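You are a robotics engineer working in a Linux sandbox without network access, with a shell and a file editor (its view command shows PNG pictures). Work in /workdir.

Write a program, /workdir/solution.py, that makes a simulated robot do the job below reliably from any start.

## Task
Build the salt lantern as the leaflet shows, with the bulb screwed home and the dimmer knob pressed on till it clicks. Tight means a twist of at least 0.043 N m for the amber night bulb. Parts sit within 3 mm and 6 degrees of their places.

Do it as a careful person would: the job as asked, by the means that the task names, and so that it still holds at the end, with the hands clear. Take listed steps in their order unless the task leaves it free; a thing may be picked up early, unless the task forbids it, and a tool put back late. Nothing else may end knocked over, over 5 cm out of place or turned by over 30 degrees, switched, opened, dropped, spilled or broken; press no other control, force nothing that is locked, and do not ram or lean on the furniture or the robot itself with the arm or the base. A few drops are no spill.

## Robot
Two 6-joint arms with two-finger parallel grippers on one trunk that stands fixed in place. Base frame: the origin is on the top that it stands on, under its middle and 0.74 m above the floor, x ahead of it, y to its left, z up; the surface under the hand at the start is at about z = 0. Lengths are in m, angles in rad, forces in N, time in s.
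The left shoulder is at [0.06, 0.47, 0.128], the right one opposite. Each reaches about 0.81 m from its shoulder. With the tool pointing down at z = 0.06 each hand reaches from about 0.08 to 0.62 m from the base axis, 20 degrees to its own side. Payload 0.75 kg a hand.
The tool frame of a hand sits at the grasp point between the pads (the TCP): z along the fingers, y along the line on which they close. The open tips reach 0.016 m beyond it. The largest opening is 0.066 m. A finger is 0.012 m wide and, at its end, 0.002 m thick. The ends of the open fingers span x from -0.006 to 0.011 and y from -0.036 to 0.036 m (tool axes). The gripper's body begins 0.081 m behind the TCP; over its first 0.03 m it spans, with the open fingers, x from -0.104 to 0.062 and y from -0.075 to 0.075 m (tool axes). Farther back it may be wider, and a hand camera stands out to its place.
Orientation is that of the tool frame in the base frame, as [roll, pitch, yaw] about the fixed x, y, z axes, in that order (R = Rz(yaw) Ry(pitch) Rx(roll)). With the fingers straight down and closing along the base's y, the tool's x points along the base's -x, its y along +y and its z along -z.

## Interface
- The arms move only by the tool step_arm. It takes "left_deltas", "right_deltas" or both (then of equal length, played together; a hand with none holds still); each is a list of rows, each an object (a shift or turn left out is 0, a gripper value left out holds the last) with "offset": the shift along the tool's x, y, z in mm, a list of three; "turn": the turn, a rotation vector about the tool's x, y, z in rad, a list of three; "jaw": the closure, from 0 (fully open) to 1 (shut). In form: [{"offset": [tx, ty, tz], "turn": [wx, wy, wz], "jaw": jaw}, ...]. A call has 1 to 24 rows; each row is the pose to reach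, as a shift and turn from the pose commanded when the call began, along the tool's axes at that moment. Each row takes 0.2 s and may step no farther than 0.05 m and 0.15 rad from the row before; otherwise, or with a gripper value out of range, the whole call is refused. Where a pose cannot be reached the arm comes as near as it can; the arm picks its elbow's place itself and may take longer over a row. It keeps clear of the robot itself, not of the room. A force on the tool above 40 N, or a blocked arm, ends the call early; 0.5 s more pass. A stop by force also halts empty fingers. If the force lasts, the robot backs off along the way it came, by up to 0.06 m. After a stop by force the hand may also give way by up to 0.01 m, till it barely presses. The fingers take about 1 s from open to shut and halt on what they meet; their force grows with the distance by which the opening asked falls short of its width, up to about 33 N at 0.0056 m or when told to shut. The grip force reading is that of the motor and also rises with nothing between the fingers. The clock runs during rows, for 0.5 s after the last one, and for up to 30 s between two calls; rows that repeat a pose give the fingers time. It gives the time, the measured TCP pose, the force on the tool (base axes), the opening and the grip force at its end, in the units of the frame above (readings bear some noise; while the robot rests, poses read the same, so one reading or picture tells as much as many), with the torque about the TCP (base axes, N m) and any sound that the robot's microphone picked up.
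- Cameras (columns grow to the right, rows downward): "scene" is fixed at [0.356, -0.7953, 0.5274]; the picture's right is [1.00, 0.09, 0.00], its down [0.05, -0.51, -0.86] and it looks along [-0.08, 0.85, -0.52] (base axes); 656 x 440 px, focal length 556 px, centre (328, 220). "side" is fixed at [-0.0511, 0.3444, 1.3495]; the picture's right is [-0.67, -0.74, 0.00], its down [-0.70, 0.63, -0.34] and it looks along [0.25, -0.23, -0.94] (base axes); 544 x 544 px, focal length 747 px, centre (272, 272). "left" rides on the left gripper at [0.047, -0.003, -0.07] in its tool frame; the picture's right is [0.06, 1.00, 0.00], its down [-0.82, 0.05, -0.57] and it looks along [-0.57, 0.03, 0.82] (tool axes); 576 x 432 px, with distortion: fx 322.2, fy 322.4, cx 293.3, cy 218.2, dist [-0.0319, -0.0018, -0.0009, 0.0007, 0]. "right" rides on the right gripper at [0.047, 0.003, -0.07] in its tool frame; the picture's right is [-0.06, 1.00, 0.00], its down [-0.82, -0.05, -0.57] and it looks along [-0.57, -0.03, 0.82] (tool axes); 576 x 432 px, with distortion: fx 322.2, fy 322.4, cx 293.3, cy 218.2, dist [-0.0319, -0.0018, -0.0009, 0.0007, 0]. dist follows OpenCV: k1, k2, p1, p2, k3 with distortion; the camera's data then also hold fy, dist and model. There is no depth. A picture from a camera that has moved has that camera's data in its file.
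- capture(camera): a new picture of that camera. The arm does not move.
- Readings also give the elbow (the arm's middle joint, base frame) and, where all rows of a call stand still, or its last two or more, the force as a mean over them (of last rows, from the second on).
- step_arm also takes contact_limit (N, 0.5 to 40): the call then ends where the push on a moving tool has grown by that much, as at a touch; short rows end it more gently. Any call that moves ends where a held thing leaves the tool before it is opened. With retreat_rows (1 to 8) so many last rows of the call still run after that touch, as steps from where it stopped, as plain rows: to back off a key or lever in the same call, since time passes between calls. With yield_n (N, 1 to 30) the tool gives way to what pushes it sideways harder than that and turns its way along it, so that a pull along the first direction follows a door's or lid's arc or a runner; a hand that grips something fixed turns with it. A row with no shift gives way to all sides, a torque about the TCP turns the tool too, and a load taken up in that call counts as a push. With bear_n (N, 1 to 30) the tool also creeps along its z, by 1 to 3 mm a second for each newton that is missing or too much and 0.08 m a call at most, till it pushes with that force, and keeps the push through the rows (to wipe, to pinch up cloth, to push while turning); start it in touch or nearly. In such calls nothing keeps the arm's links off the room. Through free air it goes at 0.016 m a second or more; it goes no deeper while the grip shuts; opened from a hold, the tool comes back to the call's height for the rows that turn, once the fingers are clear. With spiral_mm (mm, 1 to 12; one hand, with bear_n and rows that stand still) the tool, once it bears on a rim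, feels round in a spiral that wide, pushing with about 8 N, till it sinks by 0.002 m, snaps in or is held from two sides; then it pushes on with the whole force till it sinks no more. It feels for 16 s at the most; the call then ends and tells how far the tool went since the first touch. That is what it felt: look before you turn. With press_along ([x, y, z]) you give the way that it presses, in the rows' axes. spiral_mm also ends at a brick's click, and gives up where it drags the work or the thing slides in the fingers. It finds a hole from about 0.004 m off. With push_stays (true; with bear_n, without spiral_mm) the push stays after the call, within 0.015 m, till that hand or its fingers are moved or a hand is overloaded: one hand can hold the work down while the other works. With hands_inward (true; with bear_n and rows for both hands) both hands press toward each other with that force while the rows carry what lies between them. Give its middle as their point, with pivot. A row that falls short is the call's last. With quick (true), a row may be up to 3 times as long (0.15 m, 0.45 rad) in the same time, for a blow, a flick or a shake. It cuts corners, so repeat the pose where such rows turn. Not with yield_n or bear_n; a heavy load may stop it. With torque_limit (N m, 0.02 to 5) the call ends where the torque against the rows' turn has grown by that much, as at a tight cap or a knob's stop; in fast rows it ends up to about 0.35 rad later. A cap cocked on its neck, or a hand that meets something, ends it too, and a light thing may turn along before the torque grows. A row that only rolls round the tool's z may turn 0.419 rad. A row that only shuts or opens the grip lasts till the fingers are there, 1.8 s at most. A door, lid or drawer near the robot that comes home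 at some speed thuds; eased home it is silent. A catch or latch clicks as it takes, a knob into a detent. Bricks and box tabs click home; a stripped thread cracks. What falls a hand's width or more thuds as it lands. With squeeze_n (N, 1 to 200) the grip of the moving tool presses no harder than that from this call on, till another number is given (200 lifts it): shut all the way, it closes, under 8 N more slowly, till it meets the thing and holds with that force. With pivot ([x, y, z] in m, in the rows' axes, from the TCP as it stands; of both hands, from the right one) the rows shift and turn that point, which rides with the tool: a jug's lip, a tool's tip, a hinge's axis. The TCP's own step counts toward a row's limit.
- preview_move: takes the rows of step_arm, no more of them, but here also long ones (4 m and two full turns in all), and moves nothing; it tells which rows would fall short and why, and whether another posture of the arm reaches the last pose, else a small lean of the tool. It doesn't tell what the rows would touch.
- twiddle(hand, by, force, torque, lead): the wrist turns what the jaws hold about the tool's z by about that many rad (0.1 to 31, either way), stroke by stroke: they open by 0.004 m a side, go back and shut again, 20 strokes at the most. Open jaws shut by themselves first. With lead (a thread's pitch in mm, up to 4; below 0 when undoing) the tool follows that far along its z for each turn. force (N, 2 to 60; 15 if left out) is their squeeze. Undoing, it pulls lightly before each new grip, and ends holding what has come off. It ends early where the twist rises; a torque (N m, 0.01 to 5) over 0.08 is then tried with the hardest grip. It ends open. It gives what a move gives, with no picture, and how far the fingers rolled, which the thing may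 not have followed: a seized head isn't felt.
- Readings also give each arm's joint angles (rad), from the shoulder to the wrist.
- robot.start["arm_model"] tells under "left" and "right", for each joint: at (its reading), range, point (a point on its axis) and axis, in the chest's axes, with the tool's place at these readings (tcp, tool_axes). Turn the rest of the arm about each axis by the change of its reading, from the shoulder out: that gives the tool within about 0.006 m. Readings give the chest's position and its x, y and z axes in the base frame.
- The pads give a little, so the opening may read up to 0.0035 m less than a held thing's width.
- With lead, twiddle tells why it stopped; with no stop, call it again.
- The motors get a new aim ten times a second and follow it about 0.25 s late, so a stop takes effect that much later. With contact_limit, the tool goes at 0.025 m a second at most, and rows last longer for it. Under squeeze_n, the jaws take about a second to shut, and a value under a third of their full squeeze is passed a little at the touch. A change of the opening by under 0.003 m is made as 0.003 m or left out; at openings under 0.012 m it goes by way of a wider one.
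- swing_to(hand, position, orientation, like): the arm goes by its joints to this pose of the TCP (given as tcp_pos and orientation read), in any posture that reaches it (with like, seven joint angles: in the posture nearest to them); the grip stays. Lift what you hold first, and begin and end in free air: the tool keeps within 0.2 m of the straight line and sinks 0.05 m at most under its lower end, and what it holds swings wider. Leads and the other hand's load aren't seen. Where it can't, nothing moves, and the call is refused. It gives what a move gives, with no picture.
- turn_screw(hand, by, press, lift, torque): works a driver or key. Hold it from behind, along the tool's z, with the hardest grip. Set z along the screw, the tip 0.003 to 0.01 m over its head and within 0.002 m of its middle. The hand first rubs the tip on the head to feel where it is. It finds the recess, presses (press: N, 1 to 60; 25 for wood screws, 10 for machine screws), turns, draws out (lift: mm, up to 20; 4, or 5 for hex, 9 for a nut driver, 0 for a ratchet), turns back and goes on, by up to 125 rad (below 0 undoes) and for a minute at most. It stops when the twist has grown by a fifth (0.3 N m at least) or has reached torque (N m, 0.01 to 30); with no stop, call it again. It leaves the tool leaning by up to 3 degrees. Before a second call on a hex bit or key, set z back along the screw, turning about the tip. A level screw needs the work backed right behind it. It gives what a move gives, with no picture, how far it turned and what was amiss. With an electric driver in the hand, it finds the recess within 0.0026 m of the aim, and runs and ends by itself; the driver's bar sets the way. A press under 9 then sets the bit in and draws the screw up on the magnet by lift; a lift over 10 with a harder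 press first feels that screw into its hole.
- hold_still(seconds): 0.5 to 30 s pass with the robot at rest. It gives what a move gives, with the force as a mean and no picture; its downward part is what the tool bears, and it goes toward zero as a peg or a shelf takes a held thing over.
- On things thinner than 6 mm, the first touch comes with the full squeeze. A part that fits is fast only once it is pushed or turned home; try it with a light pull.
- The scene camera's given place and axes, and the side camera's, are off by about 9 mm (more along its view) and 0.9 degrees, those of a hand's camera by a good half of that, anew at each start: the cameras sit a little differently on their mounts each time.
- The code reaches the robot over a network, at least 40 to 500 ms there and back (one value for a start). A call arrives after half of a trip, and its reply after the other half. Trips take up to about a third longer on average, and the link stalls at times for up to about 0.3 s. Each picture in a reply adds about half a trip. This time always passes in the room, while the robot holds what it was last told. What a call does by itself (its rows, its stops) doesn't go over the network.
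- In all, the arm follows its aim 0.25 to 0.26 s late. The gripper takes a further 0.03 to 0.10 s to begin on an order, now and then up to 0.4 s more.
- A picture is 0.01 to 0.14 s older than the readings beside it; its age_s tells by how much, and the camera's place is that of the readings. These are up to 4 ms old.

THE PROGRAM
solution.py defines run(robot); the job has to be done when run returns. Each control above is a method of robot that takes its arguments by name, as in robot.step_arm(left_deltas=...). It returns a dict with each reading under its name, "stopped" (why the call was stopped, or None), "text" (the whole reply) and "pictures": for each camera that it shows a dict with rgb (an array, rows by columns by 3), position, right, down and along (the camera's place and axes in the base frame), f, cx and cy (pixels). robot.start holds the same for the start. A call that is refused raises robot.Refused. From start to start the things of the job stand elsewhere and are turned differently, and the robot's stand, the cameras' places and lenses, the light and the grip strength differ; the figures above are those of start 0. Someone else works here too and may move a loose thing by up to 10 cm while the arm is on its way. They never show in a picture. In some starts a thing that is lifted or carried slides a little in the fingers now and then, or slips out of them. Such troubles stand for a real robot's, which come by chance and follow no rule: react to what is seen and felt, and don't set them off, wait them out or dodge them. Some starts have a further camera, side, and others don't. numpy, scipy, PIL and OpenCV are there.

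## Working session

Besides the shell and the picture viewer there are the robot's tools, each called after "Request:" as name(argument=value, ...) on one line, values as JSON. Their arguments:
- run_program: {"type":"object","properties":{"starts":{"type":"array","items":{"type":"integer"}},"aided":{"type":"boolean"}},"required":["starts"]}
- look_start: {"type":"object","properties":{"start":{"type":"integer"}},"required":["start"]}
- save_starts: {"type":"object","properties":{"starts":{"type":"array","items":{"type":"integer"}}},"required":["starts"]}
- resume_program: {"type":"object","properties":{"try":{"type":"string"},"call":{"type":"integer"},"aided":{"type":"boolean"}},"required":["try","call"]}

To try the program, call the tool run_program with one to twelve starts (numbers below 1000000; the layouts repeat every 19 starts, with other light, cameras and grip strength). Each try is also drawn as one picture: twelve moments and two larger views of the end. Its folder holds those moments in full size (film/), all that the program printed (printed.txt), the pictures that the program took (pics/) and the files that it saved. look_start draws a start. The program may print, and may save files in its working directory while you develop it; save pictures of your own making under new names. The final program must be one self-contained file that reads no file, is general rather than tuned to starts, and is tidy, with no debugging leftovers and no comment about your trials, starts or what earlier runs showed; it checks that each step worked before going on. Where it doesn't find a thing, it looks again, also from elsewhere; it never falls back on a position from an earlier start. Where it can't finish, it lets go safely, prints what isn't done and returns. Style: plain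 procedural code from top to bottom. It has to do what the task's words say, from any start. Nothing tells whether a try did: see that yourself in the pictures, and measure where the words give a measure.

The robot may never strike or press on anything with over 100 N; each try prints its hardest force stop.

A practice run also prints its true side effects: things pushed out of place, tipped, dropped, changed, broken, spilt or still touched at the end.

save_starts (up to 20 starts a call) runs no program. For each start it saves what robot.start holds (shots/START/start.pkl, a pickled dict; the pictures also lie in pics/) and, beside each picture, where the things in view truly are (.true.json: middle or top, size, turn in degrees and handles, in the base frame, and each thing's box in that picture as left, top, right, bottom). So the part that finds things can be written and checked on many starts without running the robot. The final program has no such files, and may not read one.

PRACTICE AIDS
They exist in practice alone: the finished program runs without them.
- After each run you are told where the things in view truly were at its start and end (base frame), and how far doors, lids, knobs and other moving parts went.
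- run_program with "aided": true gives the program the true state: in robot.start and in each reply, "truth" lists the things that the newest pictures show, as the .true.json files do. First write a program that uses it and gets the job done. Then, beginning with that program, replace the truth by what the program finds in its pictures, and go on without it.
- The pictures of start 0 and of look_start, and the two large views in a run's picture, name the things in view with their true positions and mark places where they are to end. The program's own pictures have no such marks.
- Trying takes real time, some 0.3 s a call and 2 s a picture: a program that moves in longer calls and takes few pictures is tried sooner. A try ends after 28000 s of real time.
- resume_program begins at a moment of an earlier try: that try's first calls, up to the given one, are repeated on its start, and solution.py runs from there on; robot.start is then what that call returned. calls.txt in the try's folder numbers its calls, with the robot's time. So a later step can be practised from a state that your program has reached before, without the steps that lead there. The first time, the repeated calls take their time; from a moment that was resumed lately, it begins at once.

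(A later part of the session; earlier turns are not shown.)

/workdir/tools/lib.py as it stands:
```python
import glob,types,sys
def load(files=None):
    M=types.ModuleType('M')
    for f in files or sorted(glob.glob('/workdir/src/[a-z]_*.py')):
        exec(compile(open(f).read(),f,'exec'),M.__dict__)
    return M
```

```bash
cd /workdir && cat tools/t_raise.py && cat tools/build.py && cat tools/ex.sh && cat tools/rr.py && ls dev tools
```

```text
from rr import *
import time
def marks_of(run): return pickle.load(open(glob.glob(f'/workdir/runs/{run}*')[0]+'/marks.pkl','rb'))
def tell(job,name):
    t=time.time();cost,k,goal=M.plan_raising(job,name);side=edges_of(world_of(job['scene'],name))[k][0]
    print(f'{time.time()-t:.1f}s cost {cost:.1f}',k,(side[:3,3]*1e3).round(),round(yaw_of(side)/DEG),'->',goal is not None and ((goal[:3,3]*1e3).round(),round(yaw_of(goal)/DEG)),is_berthed(side,goal))
    return cost,k,goal
if __name__=='__main__':
    job=unslim(marks_of('025')['found'][1]);tell(job,'tile 0')
    B=inv(job['scene']['board']['at'])
    for x,y,z,yaw in ((.101,.137,.006,-153),(.472,.004,.012,-168),(.13,.3,.006,10),(.15,0,.006,30),(.53,.2,.006,20),(.38,-.25,.012,30)):
        put(job,'tile 0',B@flat(x,y,z,yaw*DEG)@turn(y=np.pi/2)@shift(z=-.05),0.001);print(x,y,end=' ');tell(job,'tile 0')
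import sys,glob
parts=[open(f).read().rstrip('\n') for f in sorted(glob.glob('/workdir/src/[a-z]_*.py'))]
if len(sys.argv)>1: parts+=[open(f'/workdir/dev/{n}.py').read() for n in ['harness','common']+sys.argv[1:]]
open('/workdir/solution.py','w').write('\n\n\n'.join(parts)+'\n')
compile(open('/workdir/solution.py').read(),'solution.py','exec')
#!/bin/bash
# ex.sh NAME 'python settings'
cd /workdir; python3 tools/build.py $1; echo "$2" >> solution.py
"""offline access to a harness run"""
import sys;sys.path.insert(0,'/workdir/tools')
import lib,glob,pickle,cv2,numpy as np
from mont import mont
import dbg
M=lib.load(sorted(glob.glob('/workdir/src/[a-z]_*.py'))+['/workdir/dev/harness.py']);globals().update({k:v for k,v in M.__dict__.items() if k[0]!='_'})
def load(run):
    return pickle.load(open(glob.glob(f'/workdir/runs/{run}*')[0]+'/log.pkl','rb'))
def picture(D,n):
    c=[c for c in D['calls'] if c[0]==n][0];(h,p),=c[3]['pictures'].items()
    return h,{**p,'rgb':cv2.imdecode(p['png'],1)}
def at_look(D,n,after=True):
    n,hands,a,b=[l for l in D['looks'] if l[0]>=n][0];job=unslim(b if after else a);views={}
    for k,h in enumerate(hands):
        h,p=picture(D,n-len(hands)+1+k);v=make_view(p);job[h]['view']=mask_fingers(v,job[h]['mount'],job[h]['gap']);views[h+' eye']=v
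        job[h]['q']=unslim(b)[h]['q']
    place_arms(job)
    return job,views
def show(run,ns,cols=2,scale=1.3,crop=None,dots=True,out='v/a.png'):
    D=load(run);ims=[];lab=[]
    for n in ns or [l[0] for l in D['looks']]:
        job,views=at_look(D,n)
        for e,v in views.items():
            a=dbg.draw(M,job['scene'] if dots else {e:frame(np.eye(4))},e,v,scale)
            if crop: a=a[int(crop[1]*scale):int(crop[3]*scale),int(crop[0]*scale):int(crop[2]*scale)]
            ims.append(a);lab.append(f'{n} {e}')
    mont(ims,cols,1,out,lab)
if __name__=='__main__':
    import argparse;p=argparse.ArgumentParser();p.add_argument('run');p.add_argument('ns',type=int,nargs='*');p.add_argument('-c',type=int,default=2);p.add_argument('-s',type=float,default=1.2);p.add_argument('-x',type=int,nargs=4);p.add_argument('-n',action='store_true');a=p.parse_args()
    show(a.run,a.ns,a.c,a.s,a.x,not a.n)
dev:
common.py
d1.py
drop.py
e1.py
e2.py
e3.py
e4.py
e5.py
e6.py
e7.py
e8.py
e9.py
full.py
harness.py

tools:
b2.py
b_dome.py
base.py
brief.py
build.py
bundle.py
cal.py
cal2.py
ctl.py
data.py
dbg.py
ed.py
ex.sh
fing.py
g1.py
g2.py
geo.py
kin0.py
kp.py
kp2.py
lg.sh
lib.py
lint.py
mont.py
rep.py
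rr.py
starts.py
stiff.py
t_board.py
t_cand.py
t_cand2.py
t_cand3.py
t_cand4.py
t_dbg.py
t_drops.py
t_held.py
t_leaf.py
t_leaf2.py
t_loose.py
t_pass.py
t_plan.py
t_raise.py
t_relay.py
t_route.py
t_route2.py
t_tile.py
t_tw.py
t_x.py
table.py
trace.py
```

```bash
cd /workdir && cat src/a_math.py src/c_parts.py src/d_arm.py
```

```text
import numpy as np
import cv2
from scipy.spatial.transform import Rotation

MM = 0.001
DEG = np.pi / 180
UP = np.array([0.0, 0.0, 1.0])


class Setback(Exception):
    """A check has failed; the step is to be taken up again."""


def demand(condition, complaint):
    if not condition:
        raise Setback(complaint)


# ---------------------------------------------------------------- poses (4 x 4 matrices)

def unit(v):
    v = np.asarray(v, float)
    return v / (np.linalg.norm(v, axis=-1, keepdims=True) + 1e-12)


def wrap(angle, period=2 * np.pi):
    return (angle + period / 2) % period - period / 2


def rot(vector):
    return cv2.Rodrigues(np.asarray(vector, float))[0]


def rotvec(matrix):
    return Rotation.from_matrix(matrix).as_rotvec()


def spun(angle, axis):
    """Rotation matrices about the x, y or z axis (0, 1, 2)."""
    out = np.zeros(np.shape(angle) + (3, 3))
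    i, j = (axis + 1) % 3, (axis + 2) % 3
    out[..., axis, axis] = 1
    out[..., i, i] = out[..., j, j] = np.cos(angle)
    out[..., j, i], out[..., i, j] = np.sin(angle), -np.sin(angle)
    return out


def pose(position=(0, 0, 0), axes=np.eye(3)):
    out = np.zeros(np.broadcast_shapes(np.shape(position)[:-1], np.shape(axes)[:-2]) + (4, 4))
    out[..., :3, :3], out[..., :3, 3], out[..., 3, 3] = axes, position, 1
    return out


def shift(x=0.0, y=0.0, z=0.0):
    return pose((x, y, z))


def turn(x=0.0, y=0.0, z=0.0):
    return pose(axes=rot((x, y, z)))


def flat(x, y, z, yaw=0.0):
    return pose(np.stack(np.broadcast_arrays(x, y, z), -1), spun(yaw, 2))


def inv(T):
    return pose(-T[:3, :3].T @ T[:3, 3], T[:3, :3].T)


def apply(T, points):
    moved = np.asarray(points, float) @ np.swapaxes(T[..., :3, :3], -1, -2)
    return moved + (T[:3, 3] if T.ndim == 2 else T[..., None, :3, 3])


def nudge(six):
    return pose(six[:3], rot(six[3:]))


def six_of(T):
    return np.r_[T[:3, 3], rotvec(T[:3, :3])]


def yaw_of(T):
    return np.arctan2(T[1, 0], T[0, 0])


def blend(A, B, part):
    return A @ nudge(six_of(inv(A) @ B) * part)


def grid_of(*ranges):
    return [a.ravel() for a in np.meshgrid(*ranges, indexing='ij')]
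# ---------------------------------------------------------------- the kit
# The board's axes: x away from the robot, origin under the mat's middle. The plinth's origin is the foot of its
# socket. Every other part has its origin in the middle of its underside and stands along z as it is built in.

CORNERS = ((1, -1), (1, 1), (-1, 1), (-1, -1))
MAT_TOP = 0.006
RACK_TOP = 0.021
PLINTH_HIGH = 0.030
POST_REACH = 0.054
HOLE_DEEP = 0.014
POST_HIGH = 0.116
TILE_HIGH = 0.100
ROOF_HIGH = 0.012
SOCKET_HIGH = 0.026
SHAFT_AT = -0.096
SHAFT_HIGH = 0.0075
STAND_AT = (-0.080, -0.145)
POSTS_AT = [(0.050 + 0.035 * a, -0.185 + 0.035 * b) for a, b in CORNERS]
TILES_AT = [(x, 0.175) for x in (-0.075, -0.025, 0.025, 0.075)]
ROOF_AT = (-0.020, 0.335, 0.020)


def board_shape():
    blocks = [(0.050, -0.185, 0.120, 0.120), (*STAND_AT, 0.040, 0.040), (0.0, 0.175, 0.190, 0.120)]
    return shape([pit(rectangle(0, 0, 0.280, 0.840), MAT_TOP), circle(*STAND_AT, RACK_TOP, 0.0073, 12)]
                 + [prism(rectangle(*b), MAT_TOP, RACK_TOP, 4 * MM, False) for b in blocks]
                 + [pit(rectangle(*at, 0.0294, 0.0294), RACK_TOP, 4 * MM) for at in POSTS_AT],
                 [block(*b, 0, RACK_TOP) for b in blocks] + [block(0, 0, 0.280, 0.840, 0, MAT_TOP)])


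def plinth_shape():
    slab = (0, -0.018, 0.164, 0.200)
    return shape([prism(rectangle(*slab), -PLINTH_HIGH, 0, 4 * MM, False), circle(0, 0, SOCKET_HIGH, 0.0073, 16)]
                 + [pit(rectangle(a * POST_REACH, b * POST_REACH, 0.0272, 0.0272), 0) for a, b in CORNERS],
                 [block(*slab, -PLINTH_HIGH, 0), rod(0, 0, 0.0102, 0, SOCKET_HIGH),
                  rod(0, SHAFT_AT, 0.0027, 0, SHAFT_HIGH)],
                 [lathe(0, 0, [(0.0102, 0), (0.0102, SOCKET_HIGH)], 3 * MM),
                  lathe(0, SHAFT_AT, [(0.0027, 0), (0.0027, SHAFT_HIGH)])])


def post_shape():
    """Its grooves open to -x and +y."""
    w, near, far, deep, top = 0.013, -0.0045, 0.0089, 0.005, POST_HIGH
    outline = [(-w, -w), (w, -w), (w, w), (far, w), (far, w - deep), (near, w - deep), (near, w),
               (-w, w), (-w, -near), (deep - w, -near), (deep - w, -far), (-w, -far)]
    return shape([prism(outline, 0, top, 2.7 * MM)],
                 [block(deep / 2, -deep / 2, 2 * w - deep, 2 * w - deep, 0, top),
                  block((near - w) / 2, (w - near) / 2, w + near, w + near, 0, top),
                  block((w + far) / 2, 0, w - far, 2 * w, 0, top), block(0, -(w + far) / 2, 2 * w, w - far, 0, top),
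                  rod(0, 0, 0.004, top, top + 0.010)],
                 [lathe(0, 0, [(0.004, top), (0.004, top + 0.010)], 2.6 * MM)])


def tile_shape():
    return shape([prism(rectangle(0, 0, 0.012, 0.090), 0, TILE_HIGH, 3 * MM)],
                 [block(0, 0, 0.011, 0.089, 0.0005, TILE_HIGH - 0.0005)], rounding=0.0015)


def roof_shape():
    return shape([prism(rectangle(0, 0, 0.146, 0.146), 0, ROOF_HIGH, 4 * MM), circle(0, 0, ROOF_HIGH, 0.0216, 30)]
                 + [circle(a * POST_REACH, b * POST_REACH, ROOF_HIGH, 0.0046, 10) for a, b in CORNERS],
                 [block(0, 0, 0.146, 0.146, 0, ROOF_HIGH)])


def leaflet_shape(wide=0.210):
    """It leans back from its lower edge, which runs along y. Its last picture is a dark oblong."""
    back, high = 0.180, 0.268
    slope, face = unit((back, 0, high)), unit((-high, 0, back))
    edges = []
    for outline in (rectangle(0, 0.1614, 2 * wide, 0.3228), rectangle(-0.1485, 0.0643, 0.086, 0.1025)):
        ring = [(0, y, 0) + up * slope for y, up in outline]
        edges += [edge(a, b, face, face) for a, b in zip(ring, ring[1:] + ring[:1])]
    steps = np.arange(1, 12) / 12
    return shape(edges, [block(back * (1 + s) / 2, 0, back * (1 - s), 2 * wide, high * (s - 1 / 12), high * s) for s in steps])


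def knob_shape():
    return shape([circle(0, 0, 0.016, 0.0116, 30), circle(0, 0, 0, 0.003, 8, -UP)], [rod(0, 0, 0.0127, 0, 0.015)],
                 [lathe(0, 0, MM * np.array([(12.4, 0.5), (12.9, 1.5), (12.9, 14.6), (11.6, 16)]))])


def reflector_shape():
    return shape([circle(0, 0, 0.012, 0.022, 36), circle(0, 0, 0.004, 0.011, 22), circle(0, 0, 0, 0.011, 22, -UP)],
                 [rod(0, 0, 0.026, 0, 0.004)],
                 [lathe(0, 0, [(0.026, 0), (0.026, 0.012)], 2.5 * MM)])


BULB_GLASS = MM * np.array([(10.5, 14.2), (13.1, 22), (13.1, 46.8), (11.2, 54), (7.1, 58), (1.3, 60)])
END_FOR_END = shift(z=0.074) @ turn(x=np.pi)
TILE_OVER = shift(z=TILE_HIGH) @ turn(x=np.pi)


def bulb_shape():
    return shape([], [rod(0, 0, 0.010, 0.015, 0.054), rod(0, 0, 0.0124, 0.022, 0.047), rod(0, 0, 0.0055, 0, 0.059)],
                 [lathe(0, 0, BULB_GLASS, 1.7 * MM), lathe(0, 0, MM * np.array([(3, 0), (6.5, 2), (6.5, 20)]), 2.2 * MM)])


def dome_shape():
    """It has a spigot under its body."""
    body = MM * np.array([(26.85, 8.1), (26.95, 12), (26.95, 20), (25.95, 24), (24.9, 28), (22.3, 32), (19.8, 35),
                          (16.5, 38), (12.8, 40), (0, 43)])
    return shape([], [rod(0, 0, 0.0258, 0.008, 0.022), rod(0, 0, 0.019, 0.008, 0.034), rod(0, 0, 0.010, 0.008, 0.040),
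                      rod(0, 0, 0.020, 0, 0.008)],
                 [lathe(0, 0, body), lathe(0, 0, [(0.0201, 0), (0.0201, 0.011)], 3 * MM)])


SHAPES = {'board': board_shape(), 'plinth': plinth_shape(), 'post': post_shape(), 'tile': tile_shape(),
          'roof': roof_shape(), 'leaflet': leaflet_shape(), 'knob': knob_shape(), 'reflector': reflector_shape(),
          'bulb': bulb_shape(), 'dome': dome_shape()}


PARTS = ['knob', 'reflector', 'bulb', 'roof', 'dome'] + [f'{kind} {k}' for kind in ('post', 'tile') for k in range(4)]


def kind_of(name):
    return name.split()[0]
# ---------------------------------------------------------------- the arms' geometry

HANDS = ('right', 'left')
OTHER = {'right': 'left', 'left': 'right'}
SHOULDER = {'right': np.array([0.06, -0.47, 0.128]), 'left': np.array([0.06, 0.47, 0.128])}
UPPER_ARM = np.array([0.05955, 0.0, 0.3])
FOREARM = 0.3
WRIST_TO_TCP = 0.1998
WIDEST = 0.066
LOWEST = np.array([-2.4, -1.1, 0.42, -2.4, 0.2, -2.95])
HIGHEST = np.array([2.4, 1.17, 2.7, 2.4, 2.12, 2.95])


def links_of(hand, q):
    """The elbow, the wrist and the tool's pose at these joint angles."""
    upper = spun(q[..., 0], 2) @ spun(q[..., 1], 1)
    fore = upper @ spun(q[..., 2], 1)
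    axes = fore @ spun(q[..., 3], 2) @ spun(q[..., 4], 1) @ spun(q[..., 5], 2)
    elbow = SHOULDER[hand] + upper @ UPPER_ARM
    wrist = elbow + FOREARM * fore[..., 2]
    return elbow, wrist, pose(wrist + WRIST_TO_TCP * axes[..., 2], axes)


def joints_of(hand, tool):
    """The joint angles of a tool pose, elbow up and wrist bent forward; out of reach, the arm is straight."""
    wrist = tool[..., :3, 3] - WRIST_TO_TCP * tool[..., :3, 2] - SHOULDER[hand]
    upper, kink = np.linalg.norm(UPPER_ARM), np.arctan2(UPPER_ARM[0], UPPER_ARM[2])
    bend = np.arccos(np.clip(((wrist ** 2).sum(-1) - upper ** 2 - FOREARM ** 2) / (2 * upper * FOREARM), -1, 1))
    waist = np.arctan2(wrist[..., 1], wrist[..., 0])
    lift = (np.arctan2(np.hypot(wrist[..., 0], wrist[..., 1]), wrist[..., 2]) - kink
            - np.arctan2(FOREARM * np.sin(bend), upper + FOREARM * np.cos(bend)))
    rest = np.swapaxes(spun(waist, 2) @ spun(lift + bend + kink, 1), -1, -2) @ tool[..., :3, :3]
    return np.stack([waist, lift, bend + kink, np.arctan2(rest[..., 1, 2], rest[..., 0, 2]),
                     np.arccos(np.clip(rest[..., 2, 2], -1, 1)), np.arctan2(rest[..., 2, 1], -rest[..., 2, 0])], -1)


def strain_of(q):
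    """A cost for joint angles near their limits, infinite beyond them."""
    room = np.minimum(q - LOWEST, HIGHEST - q)
    cost = np.maximum(0, 1 - room / (0.3, 0.1, 0.4, 0.8, 0.25, 0.15)) ** 2 @ (1, 1, 4, 1, 1, 1)
    return np.where(room.min(-1) > 0, cost, np.inf)


# ---------------------------------------------------------------- where the hands truly are
# The motors' readings are off by some degrees. job['fix'] holds, for each arm, the offsets of its joints, of its
# base, of its tool and a rest that holds only near the last posture seen; then the board's x, y and yaw.
# Every picture in which a hand's camera finds known things corrects it (a Kalman filter).

FIX_OF = {'right': slice(0, 24), 'left': slice(24, 48)}
LOCAL_DOUBT = doubt_of(0.4, 0.4, 0.12, 0.12)
ARM_DOUBT = np.r_[0.02, 0.02, 0.04, 0.05, 0.04, 0.05, doubt_of(4, 3, 0.6, 0.3), doubt_of(1.5, 2, 0.4, 0.4), LOCAL_DOUBT]


def fix_parts(fix, hand):
    joints, base, tool, local = fix[FIX_OF[hand]].reshape(4, 6)
    return joints, pose(SHOULDER[hand]) @ nudge(base) @ pose(-SHOULDER[hand]), nudge(tool + local)


def true_links(fix, hand, q):
    joints, base, tool = fix_parts(fix, hand)
    elbow, wrist, read = links_of(hand, q + joints)
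    return apply(base, elbow), apply(base, wrist), base @ read @ tool


def true_tool(job, hand, q=None):
    return true_links(job['fix'], hand, job[hand]['q'] if q is None else q)[2]


def joints_to(job, hand, target):
    """The readings at which the tool truly has this pose."""
    joints, base, tool = fix_parts(job['fix'], hand)
    return joints_of(hand, inv(base) @ target @ inv(tool)) - joints


def over_board(fix, hand, q):
    return inv(flat(fix[48], fix[49], 0.0, fix[50])) @ true_links(fix, hand, q)[2]


def fix_slopes(fix, hand, q):
    back = inv(over_board(fix, hand, q))
    slopes = np.zeros((6, len(fix)))
    for i in np.r_[FIX_OF[hand], 48:51]:
        slopes[:, i] = six_of(back @ over_board(fix + 1e-5 * (np.arange(len(fix)) == i), hand, q)) / 1e-5
    return slopes


def age_fix(job, hand):
    """Lets the local part of the fix fade with the way that the arm has gone since it was last seen."""
    arm = job[hand]
    keep = 0.95 * np.exp(-0.5 * (np.linalg.norm(arm['q'] - arm['seen at']) / 0.4) ** 2)
    local = np.arange(FIX_OF[hand].stop - 6, FIX_OF[hand].stop)
    job['fix'][local] *= keep
    job['spread'][local] *= keep
    job['spread'][:, local] *= keep
    job['spread'][local, local] += (1 - keep ** 2) * LOCAL_DOUBT ** 2
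    arm['seen at'] = arm['q']


def tool_doubt(job, hand):
    slopes = fix_slopes(job['fix'], hand, job[hand]['q'])
    return np.sqrt(np.diag(slopes @ job['spread'] @ slopes.T))


def correct_fix(job, hand, seen, spread):
    """Takes in a sighting of the tool's pose over the board, unless it is too far from what was expected."""
    noise = 3 * spread + np.diag(doubt_of(0.15, 0.15, 0.06, 0.06) ** 2)
    fix, q = job['fix'], job[hand]['q']
    for _ in range(3):
        slopes = fix_slopes(fix, hand, q)
        news = six_of(inv(over_board(fix, hand, q)) @ seen) + slopes @ (fix - job['fix'])
        weight = np.linalg.inv(slopes @ job['spread'] @ slopes.T + noise)
        gain = job['spread'] @ slopes.T @ weight
        fix = job['fix'] + gain @ news
    surprise = news @ weight @ news
    if surprise < 60:
        job['fix'], job['spread'] = fix, job['spread'] - gain @ slopes @ job['spread']
    return surprise < 60


# ---------------------------------------------------------------- the arms' bulk

FINGER_BALLS = MM * np.array([(-1, 2, 14, 2.5), (6, 2, 14, 2.5), (-3, 5, 2, 5), (7, 5, 2, 5), (-7, 9, -12, 7.5),
                              (8, 9, -12, 7.5), (-11, 13, -28, 10), (8, 13, -28, 10), (-16, 18, -48, 13),
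                              (8, 18, -48, 13), (-22, 24, -70, 16), (8, 24, -70, 16), (-15, 8, -24, 5.5),
                              (-20, 10, -36, 6.5), (-25, 12, -49, 7)])
BODY_BALLS = MM * np.array([(x, y, -97, 18) for x in (-28, 0, 28) for y in (-58, -29, 0, 29, 58)]
                           + [(50, -12, -82, 18), (50, 12, -82, 18), (-88, 0, -110, 29), (-58, 0, -115, 26),
                              (0, 0, -135, 45), (0, 0, -170, 42), (0, 0, -200, 42)])


def hand_balls(*gaps):
    """Balls (x, y, z, radius in the tool's axes) that fill the gripper's body, and the fingers at these openings."""
    fingers = [(FINGER_BALLS + (0, gap / 2, 0, 0)) * (1, side, 1, 1) for gap in gaps for side in (1, -1)]
    return np.vstack([*fingers, BODY_BALLS])


def hand_shape(gap):
    steps = MM * np.array([(2, 3, 15, 7, 2, 16), (0, 7, 28, 14, -14, 2), (-2, 13, 40, 22, -38, -14),
                           (-5, 23, 62, 38, -81, -38)])
    fingers = [block(x, side * (gap / 2 + y), *rest) for x, y, *rest in steps for side in (-1, 1)]
    return shape(solids=fingers + [block(0, 0, 0.090, 0.150, -0.115, -0.081), block(0.050, 0, 0.036, 0.056, -0.100, -0.064),
                                   block(-0.075, 0, 0.076, 0.050, -0.138, -0.086), rod(0, 0, 0.045, -0.240, -0.115)])


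def limb(start, end, radius):
    along = unit(end - start)
    across = unit(np.cross(along, (0.1, 0.9, 0.3)))
    return frame(pose(start, np.column_stack([across, np.cross(along, across), along])), use=0,
                 form=shape(solids=[rod(0, 0, radius, -radius, np.linalg.norm(end - start) + radius)]))


def place_arms(job):
    """Brings the board and the arms in the scene up to date."""
    scene = job['scene']
    if 'board' in scene:
        scene['board']['at'] = flat(job['fix'][48], job['fix'][49], 0.0, job['fix'][50])
    for hand in HANDS:
        elbow, wrist, tool = true_links(job['fix'], hand, job[hand]['q'])
        scene[hand] = frame(tool, form=hand_shape(job[hand]['gap']), use=0)
        scene[hand + ' eye'] = frame(job[hand]['mount'], parent=hand)
        scene[hand + ' forearm'] = limb(elbow, wrist, 0.04)
        scene[hand + ' upper arm'] = limb(SHOULDER[hand], elbow, 0.05)
```

```bash
cd /workdir && cat src/e_move.py src/g_hunt.py
```

```text
# ---------------------------------------------------------------- moving
# Friction makes each joint rest short of its aim. An arm keeps its 'aim' (what the motors were told) and the 'lags'
# that it has met lately: reading less aim, in one row after going back and in one after going forth.

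USUAL_LAGS = np.array([[3.5, 24.0, 14.0, 2.0, 3.0, 2.5], [-3.5, 4.0, -1.0, -2.0, -3.0, -2.5]]) * 1e-3
STIFFNESS = np.array([100.0, 330.0, 250.0, 40.0, 80.0, 40.0])


def read_tool(reply, hand):
    return pose(reply[hand + '_tcp_pos'], Rotation.from_euler('xyz', reply[hand + '_orientation']).as_matrix())


def listen(job, reply):
    job['clicked'] |= 'snap' in reply['text']
    return reply


def take_in(job, reply):
    job['reply'] = reply
    listen(job, reply)
    for hand in HANDS:
        job[hand]['q'] = joints_of(hand, read_tool(reply, hand))
        job[hand]['gap'] = reply[hand + '_finger_gap']
    place_arms(job)
    return reply


def lose_aim(job, hand):
    """After a call that ended by itself, the motors' aim is only roughly known."""
    job[hand].update(aim=job[hand]['q'], lags=USUAL_LAGS.copy(), lost=True)


def renew_aim(job, hand):
    """Makes the motors' aim known again, in free air."""
    arm = job[hand]
    tool = links_of(hand, arm['q'])[2]
    lose_aim(job, hand)
    take_in(job, job['robot'].swing_to(hand=hand, position=tool[:3, 3].tolist(), like=job['reply'][hand + '_joint angles'],
                                       orientation=Rotation.from_matrix(tool[:3, :3]).as_euler('xyz').tolist()))
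    arm['lost'] = False


def load_of(job, hand):
    return next((name for name, f in job['scene'].items() if f['parent'] == hand and f['form'] is not None), None)


def held_part(job):
    return load_of(job, 'left') or load_of(job, 'right')


def forget(job, name):
    job['last seen'][name] = world_of(job['scene'], name)
    del job['scene'][name]


def check_load(job, hand):
    name = load_of(job, hand)
    if name and job[hand]['gap'] < job['scene'][name]['width'] - 0.007:
        forget(job, name)
        raise Setback(f'the {kind_of(name)} slipped out of the fingers')


def send(job, hand, aims, jaw=None, **options):
    """Plays joint aims as rows. Tells whether all of them ran."""
    arm = job[hand]
    for first in range(0, len(aims), 24):
        part = np.array(aims[first:first + 24])
        steps = inv(links_of(hand, arm['aim'])[2]) @ links_of(hand, part)[2]
        rows = [{'offset': (s[:3, 3] / MM).tolist(), 'turn': rotvec(s[:3, :3]).tolist()} for s in steps]
        if jaw is not None:
            rows[0]['jaw'] = float(jaw)
        reply = take_in(job, job['robot'].step_arm(**{hand + '_deltas': rows}, **options))
        arm['aim'] = part[-1]
        if reply['stopped']:
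            lose_aim(job, hand)
        for each in HANDS:
            check_load(job, each)
        if reply['stopped']:
            return False
    return True


def in_steps(hand, start, end, stride):
    """Joint angles from start to end, so close that the tool goes at most stride a step."""
    tools = links_of(hand, np.linspace(start, end, 9))[2]
    moves = np.linalg.norm(np.diff(tools[:, :3, 3], axis=0), axis=1).max()
    turns = np.linalg.norm(rotvec(np.swapaxes(tools[:-1, :3, :3], 1, 2) @ tools[1:, :3, :3]), axis=1).max()
    return np.linspace(start, end, int(8 * max(moves / stride, turns / min(0.115, 5 * stride))) + 2)[1:]


def glide(job, hand, goals, stride=0.03, rest=1, free=True, **options):
    """Goes through these readings, making up for the joints' friction. In free air it learns the lags at the end."""
    arm = job[hand]
    at, aims, way, lag = arm['q'], [arm['aim']], np.zeros(6), arm['q'] - arm['aim']
    for goal in goals:
        moves = np.abs(goal - at) > 0.8e-3
        way = np.where(moves, np.sign(goal - at), way)
        lag = np.where(moves, np.where(way > 0, arm['lags'][1], arm['lags'][0]), lag)
        bend = np.clip((min(at[2], goal[2]) - 0.3) / 0.6, 0.35, 1)
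        steps = in_steps(hand, at, goal, min(stride, 0.03 * bend)) - lag
        aims += list(in_steps(hand, aims[-1], steps[0], 0.045)) + list(steps[1:])
        at = goal
    last = aims.pop()
    if len(aims) > 1 and np.abs(aims[1] - aims[0]).max() > 0.02:
        aims[1:1] = [aims[0] + part * (aims[1] - aims[0]) for part in (0.15, 0.5)]
    if np.abs(last - aims[-1]).max() > 0.02:
        aims += [last + part * (aims[-1] - last) for part in (0.4, 0.12)]
    done = send(job, hand, aims[1:] + [last] * (1 + rest), **options)
    if done and free:
        if np.abs(arm['q'] - arm['aim']).max() > 0.08:
            lose_aim(job, hand)
            return False
        arm['lags'] += 0.55 * (arm['q'] - arm['aim'] - arm['lags']) * np.array([way < 0, way > 0])
    return done


def slide(job, hand, target, stride=0.01, **options):
    """Takes the tool straight to a true pose."""
    start = true_tool(job, hand)
    count = int(np.linalg.norm(target[:3, 3] - start[:3, 3]) / 0.02) + 1
    goals = joints_to(job, hand, np.array([blend(start, target, (k + 1) / count) for k in range(count)]))
    return glide(job, hand, goals, stride, **options)


def slopes_of(measure, q):
    return np.column_stack([(measure(q + 1e-5 * step) - measure(q)) / 1e-5 for step in np.eye(6)])


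def steer(job, hand, target, tip, within=0.3 * MM, tries=5):
    """Swings the hand about its wrist, whose joints move finest, till the tip (a point in the tool's axes) is over
    where the target would put it, and the heading is the target's."""
    def error(q):
        tool = true_tool(job, hand, q)
        return np.r_[(apply(tool, tip) - apply(target, tip))[:2], 0.05 * rotvec(tool[:3, :3] @ target[:3, :3].T)[2]]

    for _ in range(tries):
        q = job[hand]['q']
        if np.linalg.norm(error(q)) < within:
            break
        slopes = slopes_of(error, q) * (0, 0, 0, 1, 1, 1)
        step = slopes.T @ np.linalg.solve(slopes @ slopes.T + 1e-4 * np.eye(3), error(q))
        glide(job, hand, [q - np.clip(step, -0.03, 0.03)])


def bear_down(job, hand, force, tip, rows=5):
    """Adds this much push, straight down at the tip, to what the arm exerts. It keeps the arm from pushing aside."""
    arm = job[hand]
    give = -force * slopes_of(lambda q: apply(true_tool(job, hand, q), tip), arm['q'])[2] / STIFFNESS
    return send(job, hand, [arm['aim'] + give * min(1, (k + 1) / rows) for k in range(rows + 2)])


def set_jaw(job, hand, gap, **options):
    send(job, hand, [job[hand]['aim']] * 2, jaw=np.clip(1 - gap / WIDEST, 0, 1), **options)


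# ---------------------------------------------------------------- keeping clear

def room_shape():
    return shape(solids=[block(0.3, 0, 3, 3, -1, 0), rod(0, 0, 0.05, 0, 0.05), block(-0.06, 0, 0.17, 0.09, 0, 0.6),
                         block(0.04, -0.47, 0.24, 0.21, 0, 0.025), block(0.04, 0.47, 0.24, 0.21, 0, 0.025),
                         block(1.2, 0, 1, 3, 0, 2)])


def sides_shape():
    """The wall to the left of the board and the space to be left alone on its right."""
    return shape(solids=[block(0.3, 1.13, 3, 1, 0, 2), block(0.3, -1.18, 3, 1, 0, 0.25)])


def obstacles(job, hand, without=()):
    """The solids of everything but this arm, what it holds and the things named."""
    scene, rows = job['scene'], []
    for name, f in scene.items():
        if f['form'] is not None and name not in without and kind_of(chain(scene, name)[-1]) != hand:
            T = world_of(scene, name)
            wider = 0.012 if kind_of(name) in HANDS else f.get('margin', 0.0)
            rows += [np.r_[apply(T, s[:3]), T[:3, :3].ravel(), s[3:6] + wider, s[6]] for s in f['form']['solids']]
    return np.array(rows)


def depth_to(solids, points):
    """The distance from each point to the nearest solid."""
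    axes = solids[:, 3:12].reshape(-1, 3, 3)
    local = np.abs((points @ axes.transpose(1, 0, 2).reshape(3, -1)).reshape(len(points), -1, 3)
                   - np.einsum('mi,mij->mj', solids[:, :3], axes))
    out = local - solids[:, 12:15]
    is_round = solids[:, 15] > 0
    out[:, is_round, 0] = np.hypot(local[:, is_round, 0], local[:, is_round, 1]) - solids[is_round, 12]
    out[:, is_round, 1] = -1
    return (np.sqrt((np.maximum(out, 0) ** 2).sum(2)) + np.minimum(out.max(2), 0)).min(1)


def part_balls(kind, at):
    solids = SHAPES[kind]['solids']
    low, high = (solids[:, :3] - solids[:, 3:6]).min(0), (solids[:, :3] + solids[:, 3:6]).max(0)
    points = np.column_stack(grid_of(*[np.linspace(a, b, int((b - a) / 0.03) + 2) for a, b in zip(low, high)]))
    return np.c_[apply(at, points), np.full(len(points), 0.004)]


def load_balls(job, hand):
    """Balls that cover what the hand holds, in the tool's axes."""
    name = load_of(job, hand)
    return part_balls(kind_of(name), job['scene'][name]['at']) if name else np.zeros((0, 4))


def clearances(job, hand, q, solids, balls):
    """For each row of joint angles, how near the arm with these balls on its tool comes to the solids."""
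    elbow, wrist, tool = true_links(job['fix'], hand, np.atleast_2d(q))
    crook = SHOULDER[hand] + spun(np.atleast_2d(q)[:, 0], 2) @ spun(np.atleast_2d(q)[:, 1], 1) @ (UPPER_ARM * UP)
    limbs = np.stack([wrist + part * (elbow - wrist) for part in np.linspace(0.15, 1, 6)] + [crook], 1)
    points = np.concatenate([apply(tool, balls[:, :3]), limbs], 1)
    radii = np.r_[balls[:, 3], np.full(7, 0.045)]
    return (depth_to(solids, points.reshape(-1, 3)).reshape(len(points), -1) - radii).min(1)


def grow_route(dice, starts, goals, is_free):
    """Grows a tree of random steps from the ways that lead out of each end, till the two meet."""
    trees = starts, goals
    for k in range(900):
        grown, other = trees[k % 2], trees[1 - k % 2]
        aim = dice.normal(trees[dice.integers(2)][0][0], dice.choice((0.3, 0.8)))
        way = min(grown, key=lambda way: np.abs(way[-1] - aim).sum())
        step = way[-1] + (aim - way[-1]) * min(1, 0.3 / np.abs(aim - way[-1]).max())
        if np.isfinite(strain_of(step)) and is_free(way[-1], step):
            grown.append(way + [step])
            back = min(other, key=lambda way: np.abs(way[-1] - step).sum())
            if is_free(step, back[-1]):
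                return (grown[-1] + back[::-1])[::1 - 2 * (k % 2)]
    return None


def straightened(route, is_free):
    """The stops of a route after its first, without those that can be left out."""
    stops, at = [], 0
    while at < len(route) - 1:
        at = next(k for k in range(len(route) - 1, at, -1) if k == at + 1 or is_free(route[at], route[k]))
        stops.append(route[at])
    return stops


def find_route(job, hand, goal):
    """Joint angles to go through that keep clear of everything, or None."""
    start = job[hand]['q']
    solids = obstacles(job, hand)
    balls = np.vstack([hand_balls(job[hand]['gap']), load_balls(job, hand)])
    at_start, at_goal = clearances(job, hand, np.array([start, goal]), solids, balls)

    def is_free(a, b):
        steps = in_steps(hand, a, b, 0.015)
        tcp = links_of(hand, np.vstack([steps, start, goal]))[2][:, :3, 3]
        need = np.minimum(at_start + 0.25 * np.linalg.norm(tcp[:-2] - tcp[-2], axis=1),
                          at_goal + 0.25 * np.linalg.norm(tcp[:-2] - tcp[-1], axis=1))
        need = np.minimum(need - 0.002, 0.025)
        return all((clearances(job, hand, steps[k::4], solids, balls) > need[k::4]).all()
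                   for k in range(min(4, len(steps))))

    def raised(q):
        tool = true_tool(job, hand, q)
        inward = unit((SHOULDER[hand] - tool[:3, 3]) * (1, 1, 0))
        ways = (UP, UP + 0.5 * inward, UP + 1.2 * inward, -tool[:3, 2])
        ups = [joints_to(job, hand, pose(rise * way) @ tool) for rise in (0.03, 0.07, 0.12, 0.18) for way in ways]
        return [q] + [up for up in ups if np.isfinite(strain_of(up)) and is_free(q, up)]

    if is_free(start, goal):
        return [goal]
    outs, ins = raised(start), raised(goal)
    pairs = sorted([(a, b) for a in outs for b in ins], key=lambda p: np.abs(p[0] - start).sum() + np.abs(p[1] - goal).sum())
    for a, b in pairs[1:60]:
        if is_free(a, b):
            return [a, b, goal]
    route = grow_route(job['dice'], [[start, a] for a in outs], [[goal, b] for b in ins], is_free)
    return route and straightened(route, is_free)


def travel(job, hand, goal, **options):
    """Goes round everything to these readings. Tells whether it got there."""
    for _ in range(2):
        if job[hand]['lost']:
            renew_aim(job, hand)
        route = find_route(job, hand, goal)
        if route is None:
            return False
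        job[hand]['lags'] = (job[hand]['lags'] + USUAL_LAGS) / 2
        if glide(job, hand, route, rest=2, **options):
            return True
    return False
# ---------------------------------------------------------------- finding a part that has fallen
# A shot is a camera's pose with its view. A fallen part may lie in any attitude, so several shots are used at once.

BOXES = {'post': (0.013, 0.013, POST_HIGH / 2), 'tile': (0.006, 0.045, TILE_HIGH / 2), 'roof': (0.073, 0.073, ROOF_HIGH / 2)}


def still_life(job, shots):
    """A copy of the job without the arms and the lost parts, with the shots as cameras; and their views."""
    scene = {name: dict(f) for name, f in job['scene'].items()
             if kind_of(chain(job['scene'], name)[-1]) not in HANDS and not (name in PARTS and is_lost(job, name))}
    scene.update({f'shot {k}': frame(camera) for k, (camera, _) in enumerate(shots)})
    return {**job, 'scene': scene}, {f'shot {k}': view for k, (_, view) in enumerate(shots)}


def unexplained(scene, eye, view):
    """The view with the edges of the known things, and all of the leaflet, blotted out."""
    blind, back = view['blind'].copy(), inv(world_of(scene, eye))
    for name, (points, pixels, normals) in visible_edges(scene, eye, view).items():
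        along = normals[:, ::-1] * (1, -1) * 0.0025 * view['focal'][0] / apply(back @ world_of(scene, name), points)[:, 2:]
        cv2.polylines(blind, np.int32(np.rint(np.stack([pixels - along, pixels + along], 1))), False, 1, 4)
    sheet = apply(back @ world_of(scene, 'leaflet'), SHAPES['leaflet']['edges'][:, :3])
    if (sheet[:, 2] > 0.03).any():
        cv2.fillConvexPoly(blind, cv2.convexHull(np.int32(project(view, sheet[sheet[:, 2] > 0.03]))), 1)
    return {**{key: value for key, value in view.items() if isinstance(key, str)}, 'blind': blind}


def long_edges(view, count):
    """The ends, in pixels, of the longest straight edges that are not blotted out."""
    planes = cv2.split(np.uint8(np.clip(view['image'], 0, 255)))
    lines = [cv2.createLineSegmentDetector().detect(plane)[0] for plane in (planes[0], planes[2])]
    ends = np.vstack([np.zeros((1, 2, 2))] + [found.reshape(-1, 2, 2) for found in lines if found is not None])
    pixels = ends[:, :1] + np.linspace(0, 1, 12)[:, None] * (ends[:, 1:] - ends[:, :1])
    way = np.broadcast_to(ends[:, 1:] - ends[:, :1], pixels.shape)
    scores = np.linalg.norm(way[:, 0], axis=1) * edge_score(view, pixels, way[..., ::-1] * (1, -1), 3)
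    return ends[best_few(scores, ends.mean(1), 4, count)]


def clearness(shot, points, tangents, slack):
    """How clear an edge each of these points (world's axes) lies on."""
    camera, view = shot
    pixels = project(view, apply(inv(camera), points))
    way = project(view, apply(inv(camera), points + 0.1 * MM * tangents)) - pixels
    return edge_score(view, pixels[..., None, :], way[..., None, ::-1] * (1, -1), slack)


def edges_in_space(shots):
    """The two ends of straight edges that the shots agree on."""
    heights = np.column_stack(grid_of(*[np.arange(0.002, 0.16, 0.003)] * 2))[..., None]
    for shot in shots:
        for pixels in long_edges(shot[1], 10):
            ends = on_level(shot[1], shot[0], pixels, heights)
            way = ends[:, 1:] - ends[:, :1]
            points = ends[:, :1] + np.linspace(0, 1, 10)[:, None] * way
            scores = sum(clearness(other, points, unit(way), 3).mean(1) for other in shots if other is not shot)
            scores[np.linalg.norm(way[:, 0], axis=1) > 0.16] = -np.inf
            yield from ends[best_few(scores - heights.sum(1)[:, 0], heights[..., 0], 0.008, 2)]


def box_guesses(kind, shots):
    """Poses of a post, a tile or the roof that have one of its long edges on an edge of the shots, with their scores."""
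    half = np.array(BOXES[kind])
    rows = prism(rectangle(0, 0, 2 * half[0], 2 * half[1]), 0, 2 * half[2], 10 * MM)
    tips = [pose(half * (1, 1, 2) - half[axis] * np.eye(3)[axis], np.roll(np.eye(3), 2 - axis, 1))
            for axis in range(3) if half[axis] > 0.04]
    for ends in edges_in_space(shots):
        along, length = unit(ends[1] - ends[0]), np.linalg.norm(ends[1] - ends[0])
        across = unit(np.cross(along, (0.11, 0.23, 0.97)))
        play = np.clip(half.max() - length / 2, 0, 0.04) + 0.004
        step, roll, flip = grid_of(np.arange(-play, play, 0.003), np.arange(60) * 6 * DEG, (0, np.pi))
        lines = (pose(ends.mean(0), np.column_stack([across, np.cross(along, across), along]))
                 @ flat(0.0, 0.0, step, roll) @ pose(axes=spun(flip, 0)))
        poses = np.vstack([lines @ inv(tip) for tip in tips])
        poses = poses[apply(poses, rows[:, :3])[..., 2].min(1) > -0.004]
        points, axes = apply(poses, rows[:, :3]), np.swapaxes(poses[:, :3, :3], 1, 2)
        scores = np.zeros(len(poses))
        for shot in shots:
            sight = unit(shot[0][:3, 3] - points)
            facing = np.maximum((sight * (rows[:, 6:9] @ axes)).sum(2), (sight * (rows[:, 9:12] @ axes)).sum(2)) > 0.04
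            scores += (facing * clearness(shot, points, rows[:, 3:6] @ axes, 3)).sum(1)
        yield from ((scores[i], poses[i]) for i in np.argsort(-scores)[:1])


def box_poses(still, views, kind):
    """The likeliest poses of a post, a tile or the roof, in all the turns that leave its bulk the same."""
    scene, middle = still['scene'], shift(z=BOXES[kind][2])
    shots = [(world_of(scene, eye), unexplained(scene, eye, view)) for eye, view in views.items()]
    solids = obstacles(still, None)
    guesses = [guess for guess in box_guesses(kind, shots) if depth_to(solids, (guess[1] @ middle)[None, :3, 3])[0] > 0]
    if not guesses:
        return []
    scores, poses = (np.array(column) for column in zip(*guesses))
    turns = [middle @ turn(x=flip) @ turn(z=k * np.pi / 2) @ inv(middle)
             for flip in (0, np.pi)[:1 + (kind != 'tile')] for k in range(4 if kind == 'post' else 1)]
    places = np.c_[(poses @ middle)[:, :3, 3], 0.04 * np.abs(poses[:, :3, 0 if kind == 'tile' else 2])]
    return [poses[i] @ other for i in best_few(scores, places, 0.004, 5) for other in turns]


def round_poses(still, views, kind):
    """The likeliest poses of a round part, in each attitude that it can rest in."""
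    poses = []
    for eye, view in views.items():
        camera = world_of(still['scene'], eye)
        for rest in RESTS[kind]:
            points, tangents = outline_of(SHAPES[kind], apply(inv(rest), 0.35 * UP))
            marks = np.c_[apply(rest, points)[:, :2], np.full(len(points), apply(rest, points)[:, 2].mean()), tangents @ rest[:3, :3].T]
            yaws = [0.0] if abs(rest[2, 2]) > 0.99 else np.arange(0, 360, 10) * DEG
            for place in search(view, camera, marks[::2], 0.004, yaws, TABLE, 10, cell=1.5 * MM):
                for level in (0.004, RACK_TOP, MAT_TOP + PLINTH_HIGH):
                    at = pose((camera[:3, 3] - place[:3, 3]) * (level - 0.004) / camera[2, 3]) @ place @ rest
                    hues = [hue_share(other, world_of(still['scene'], name), kind, at) for name, other in views.items()]
                    poses.append((np.sum(hues) * (np.sort(hues)[-2] > 0.4), at))
    return [at for hue, at in sorted(poses, key=lambda pair: -pair[0])[:24] if hue]


def hunt(job, name, shots):
    """Enters a lost part if the shots show it."""
    kind = kind_of(name)
    still, views = still_life(job, shots)
    poses = (box_poses if kind in BOXES else round_poses)(still, views, kind)
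    solids = obstacles(still, None)
    for f in try_poses(still, views, name, poses, doubt_of(4, 4, 6, 6 * (kind in BOXES)), (8, 4, 3)):
        core = apply(still['scene']['board']['at'] @ f['at'], SHAPES[kind]['solids'][:1, :3])
        if f['support'] > 0.62 and f['count'] > 60 and depth_to(solids, core)[0] > 0:
            at = f['at'] @ TILE_OVER if kind == 'tile' and f['at'][2, 2] < 0 else f['at']
            put(job, name, unsunk(kind, at), doubt_of(1.5, 1.5, 1.5, 1.5 * (kind in BOXES)))
            job['scene'][name]['fallen'] = True
            return True
    return False


def find_fallen(job, name, last):
    """Looks for a lost part from three sides at a time: first round the point where it was last, then farther off."""
    for x, y in ((0, 0), (0, 0), (-0.12, 0), (0, 0.16), (0, -0.16), (0.1, 0)):
        spots = patch(-0.1, 0.1, -0.1, 0.1, 0.02) + (last[0] + x, last[1] + y, 0)
        hand = 'right' if spots[:, 1].mean() < 0.05 else 'left'
        park(job, OTHER[hand])
        set_jaw(job, hand, WIDEST)
        shots = []
        for heights in ((80, 70, 60), (60, 50, 70), (55, 65, 45)):
            if go_to_look(job, hand, spots, (0.32, 0.28, 0.37), np.array(heights) * DEG, avoid=job['looked from']):
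                view = look(job, hand)[hand + ' eye']
                shots.append((world_of(job['scene'], hand + ' eye'), view))
                job['looked from'] = job['looked from'][-3:] + [shots[-1][0][:3, 3]]
        if not is_lost(job, name) or (len(shots) > 1 and hunt(job, name, shots)):
            return True
    return False
```

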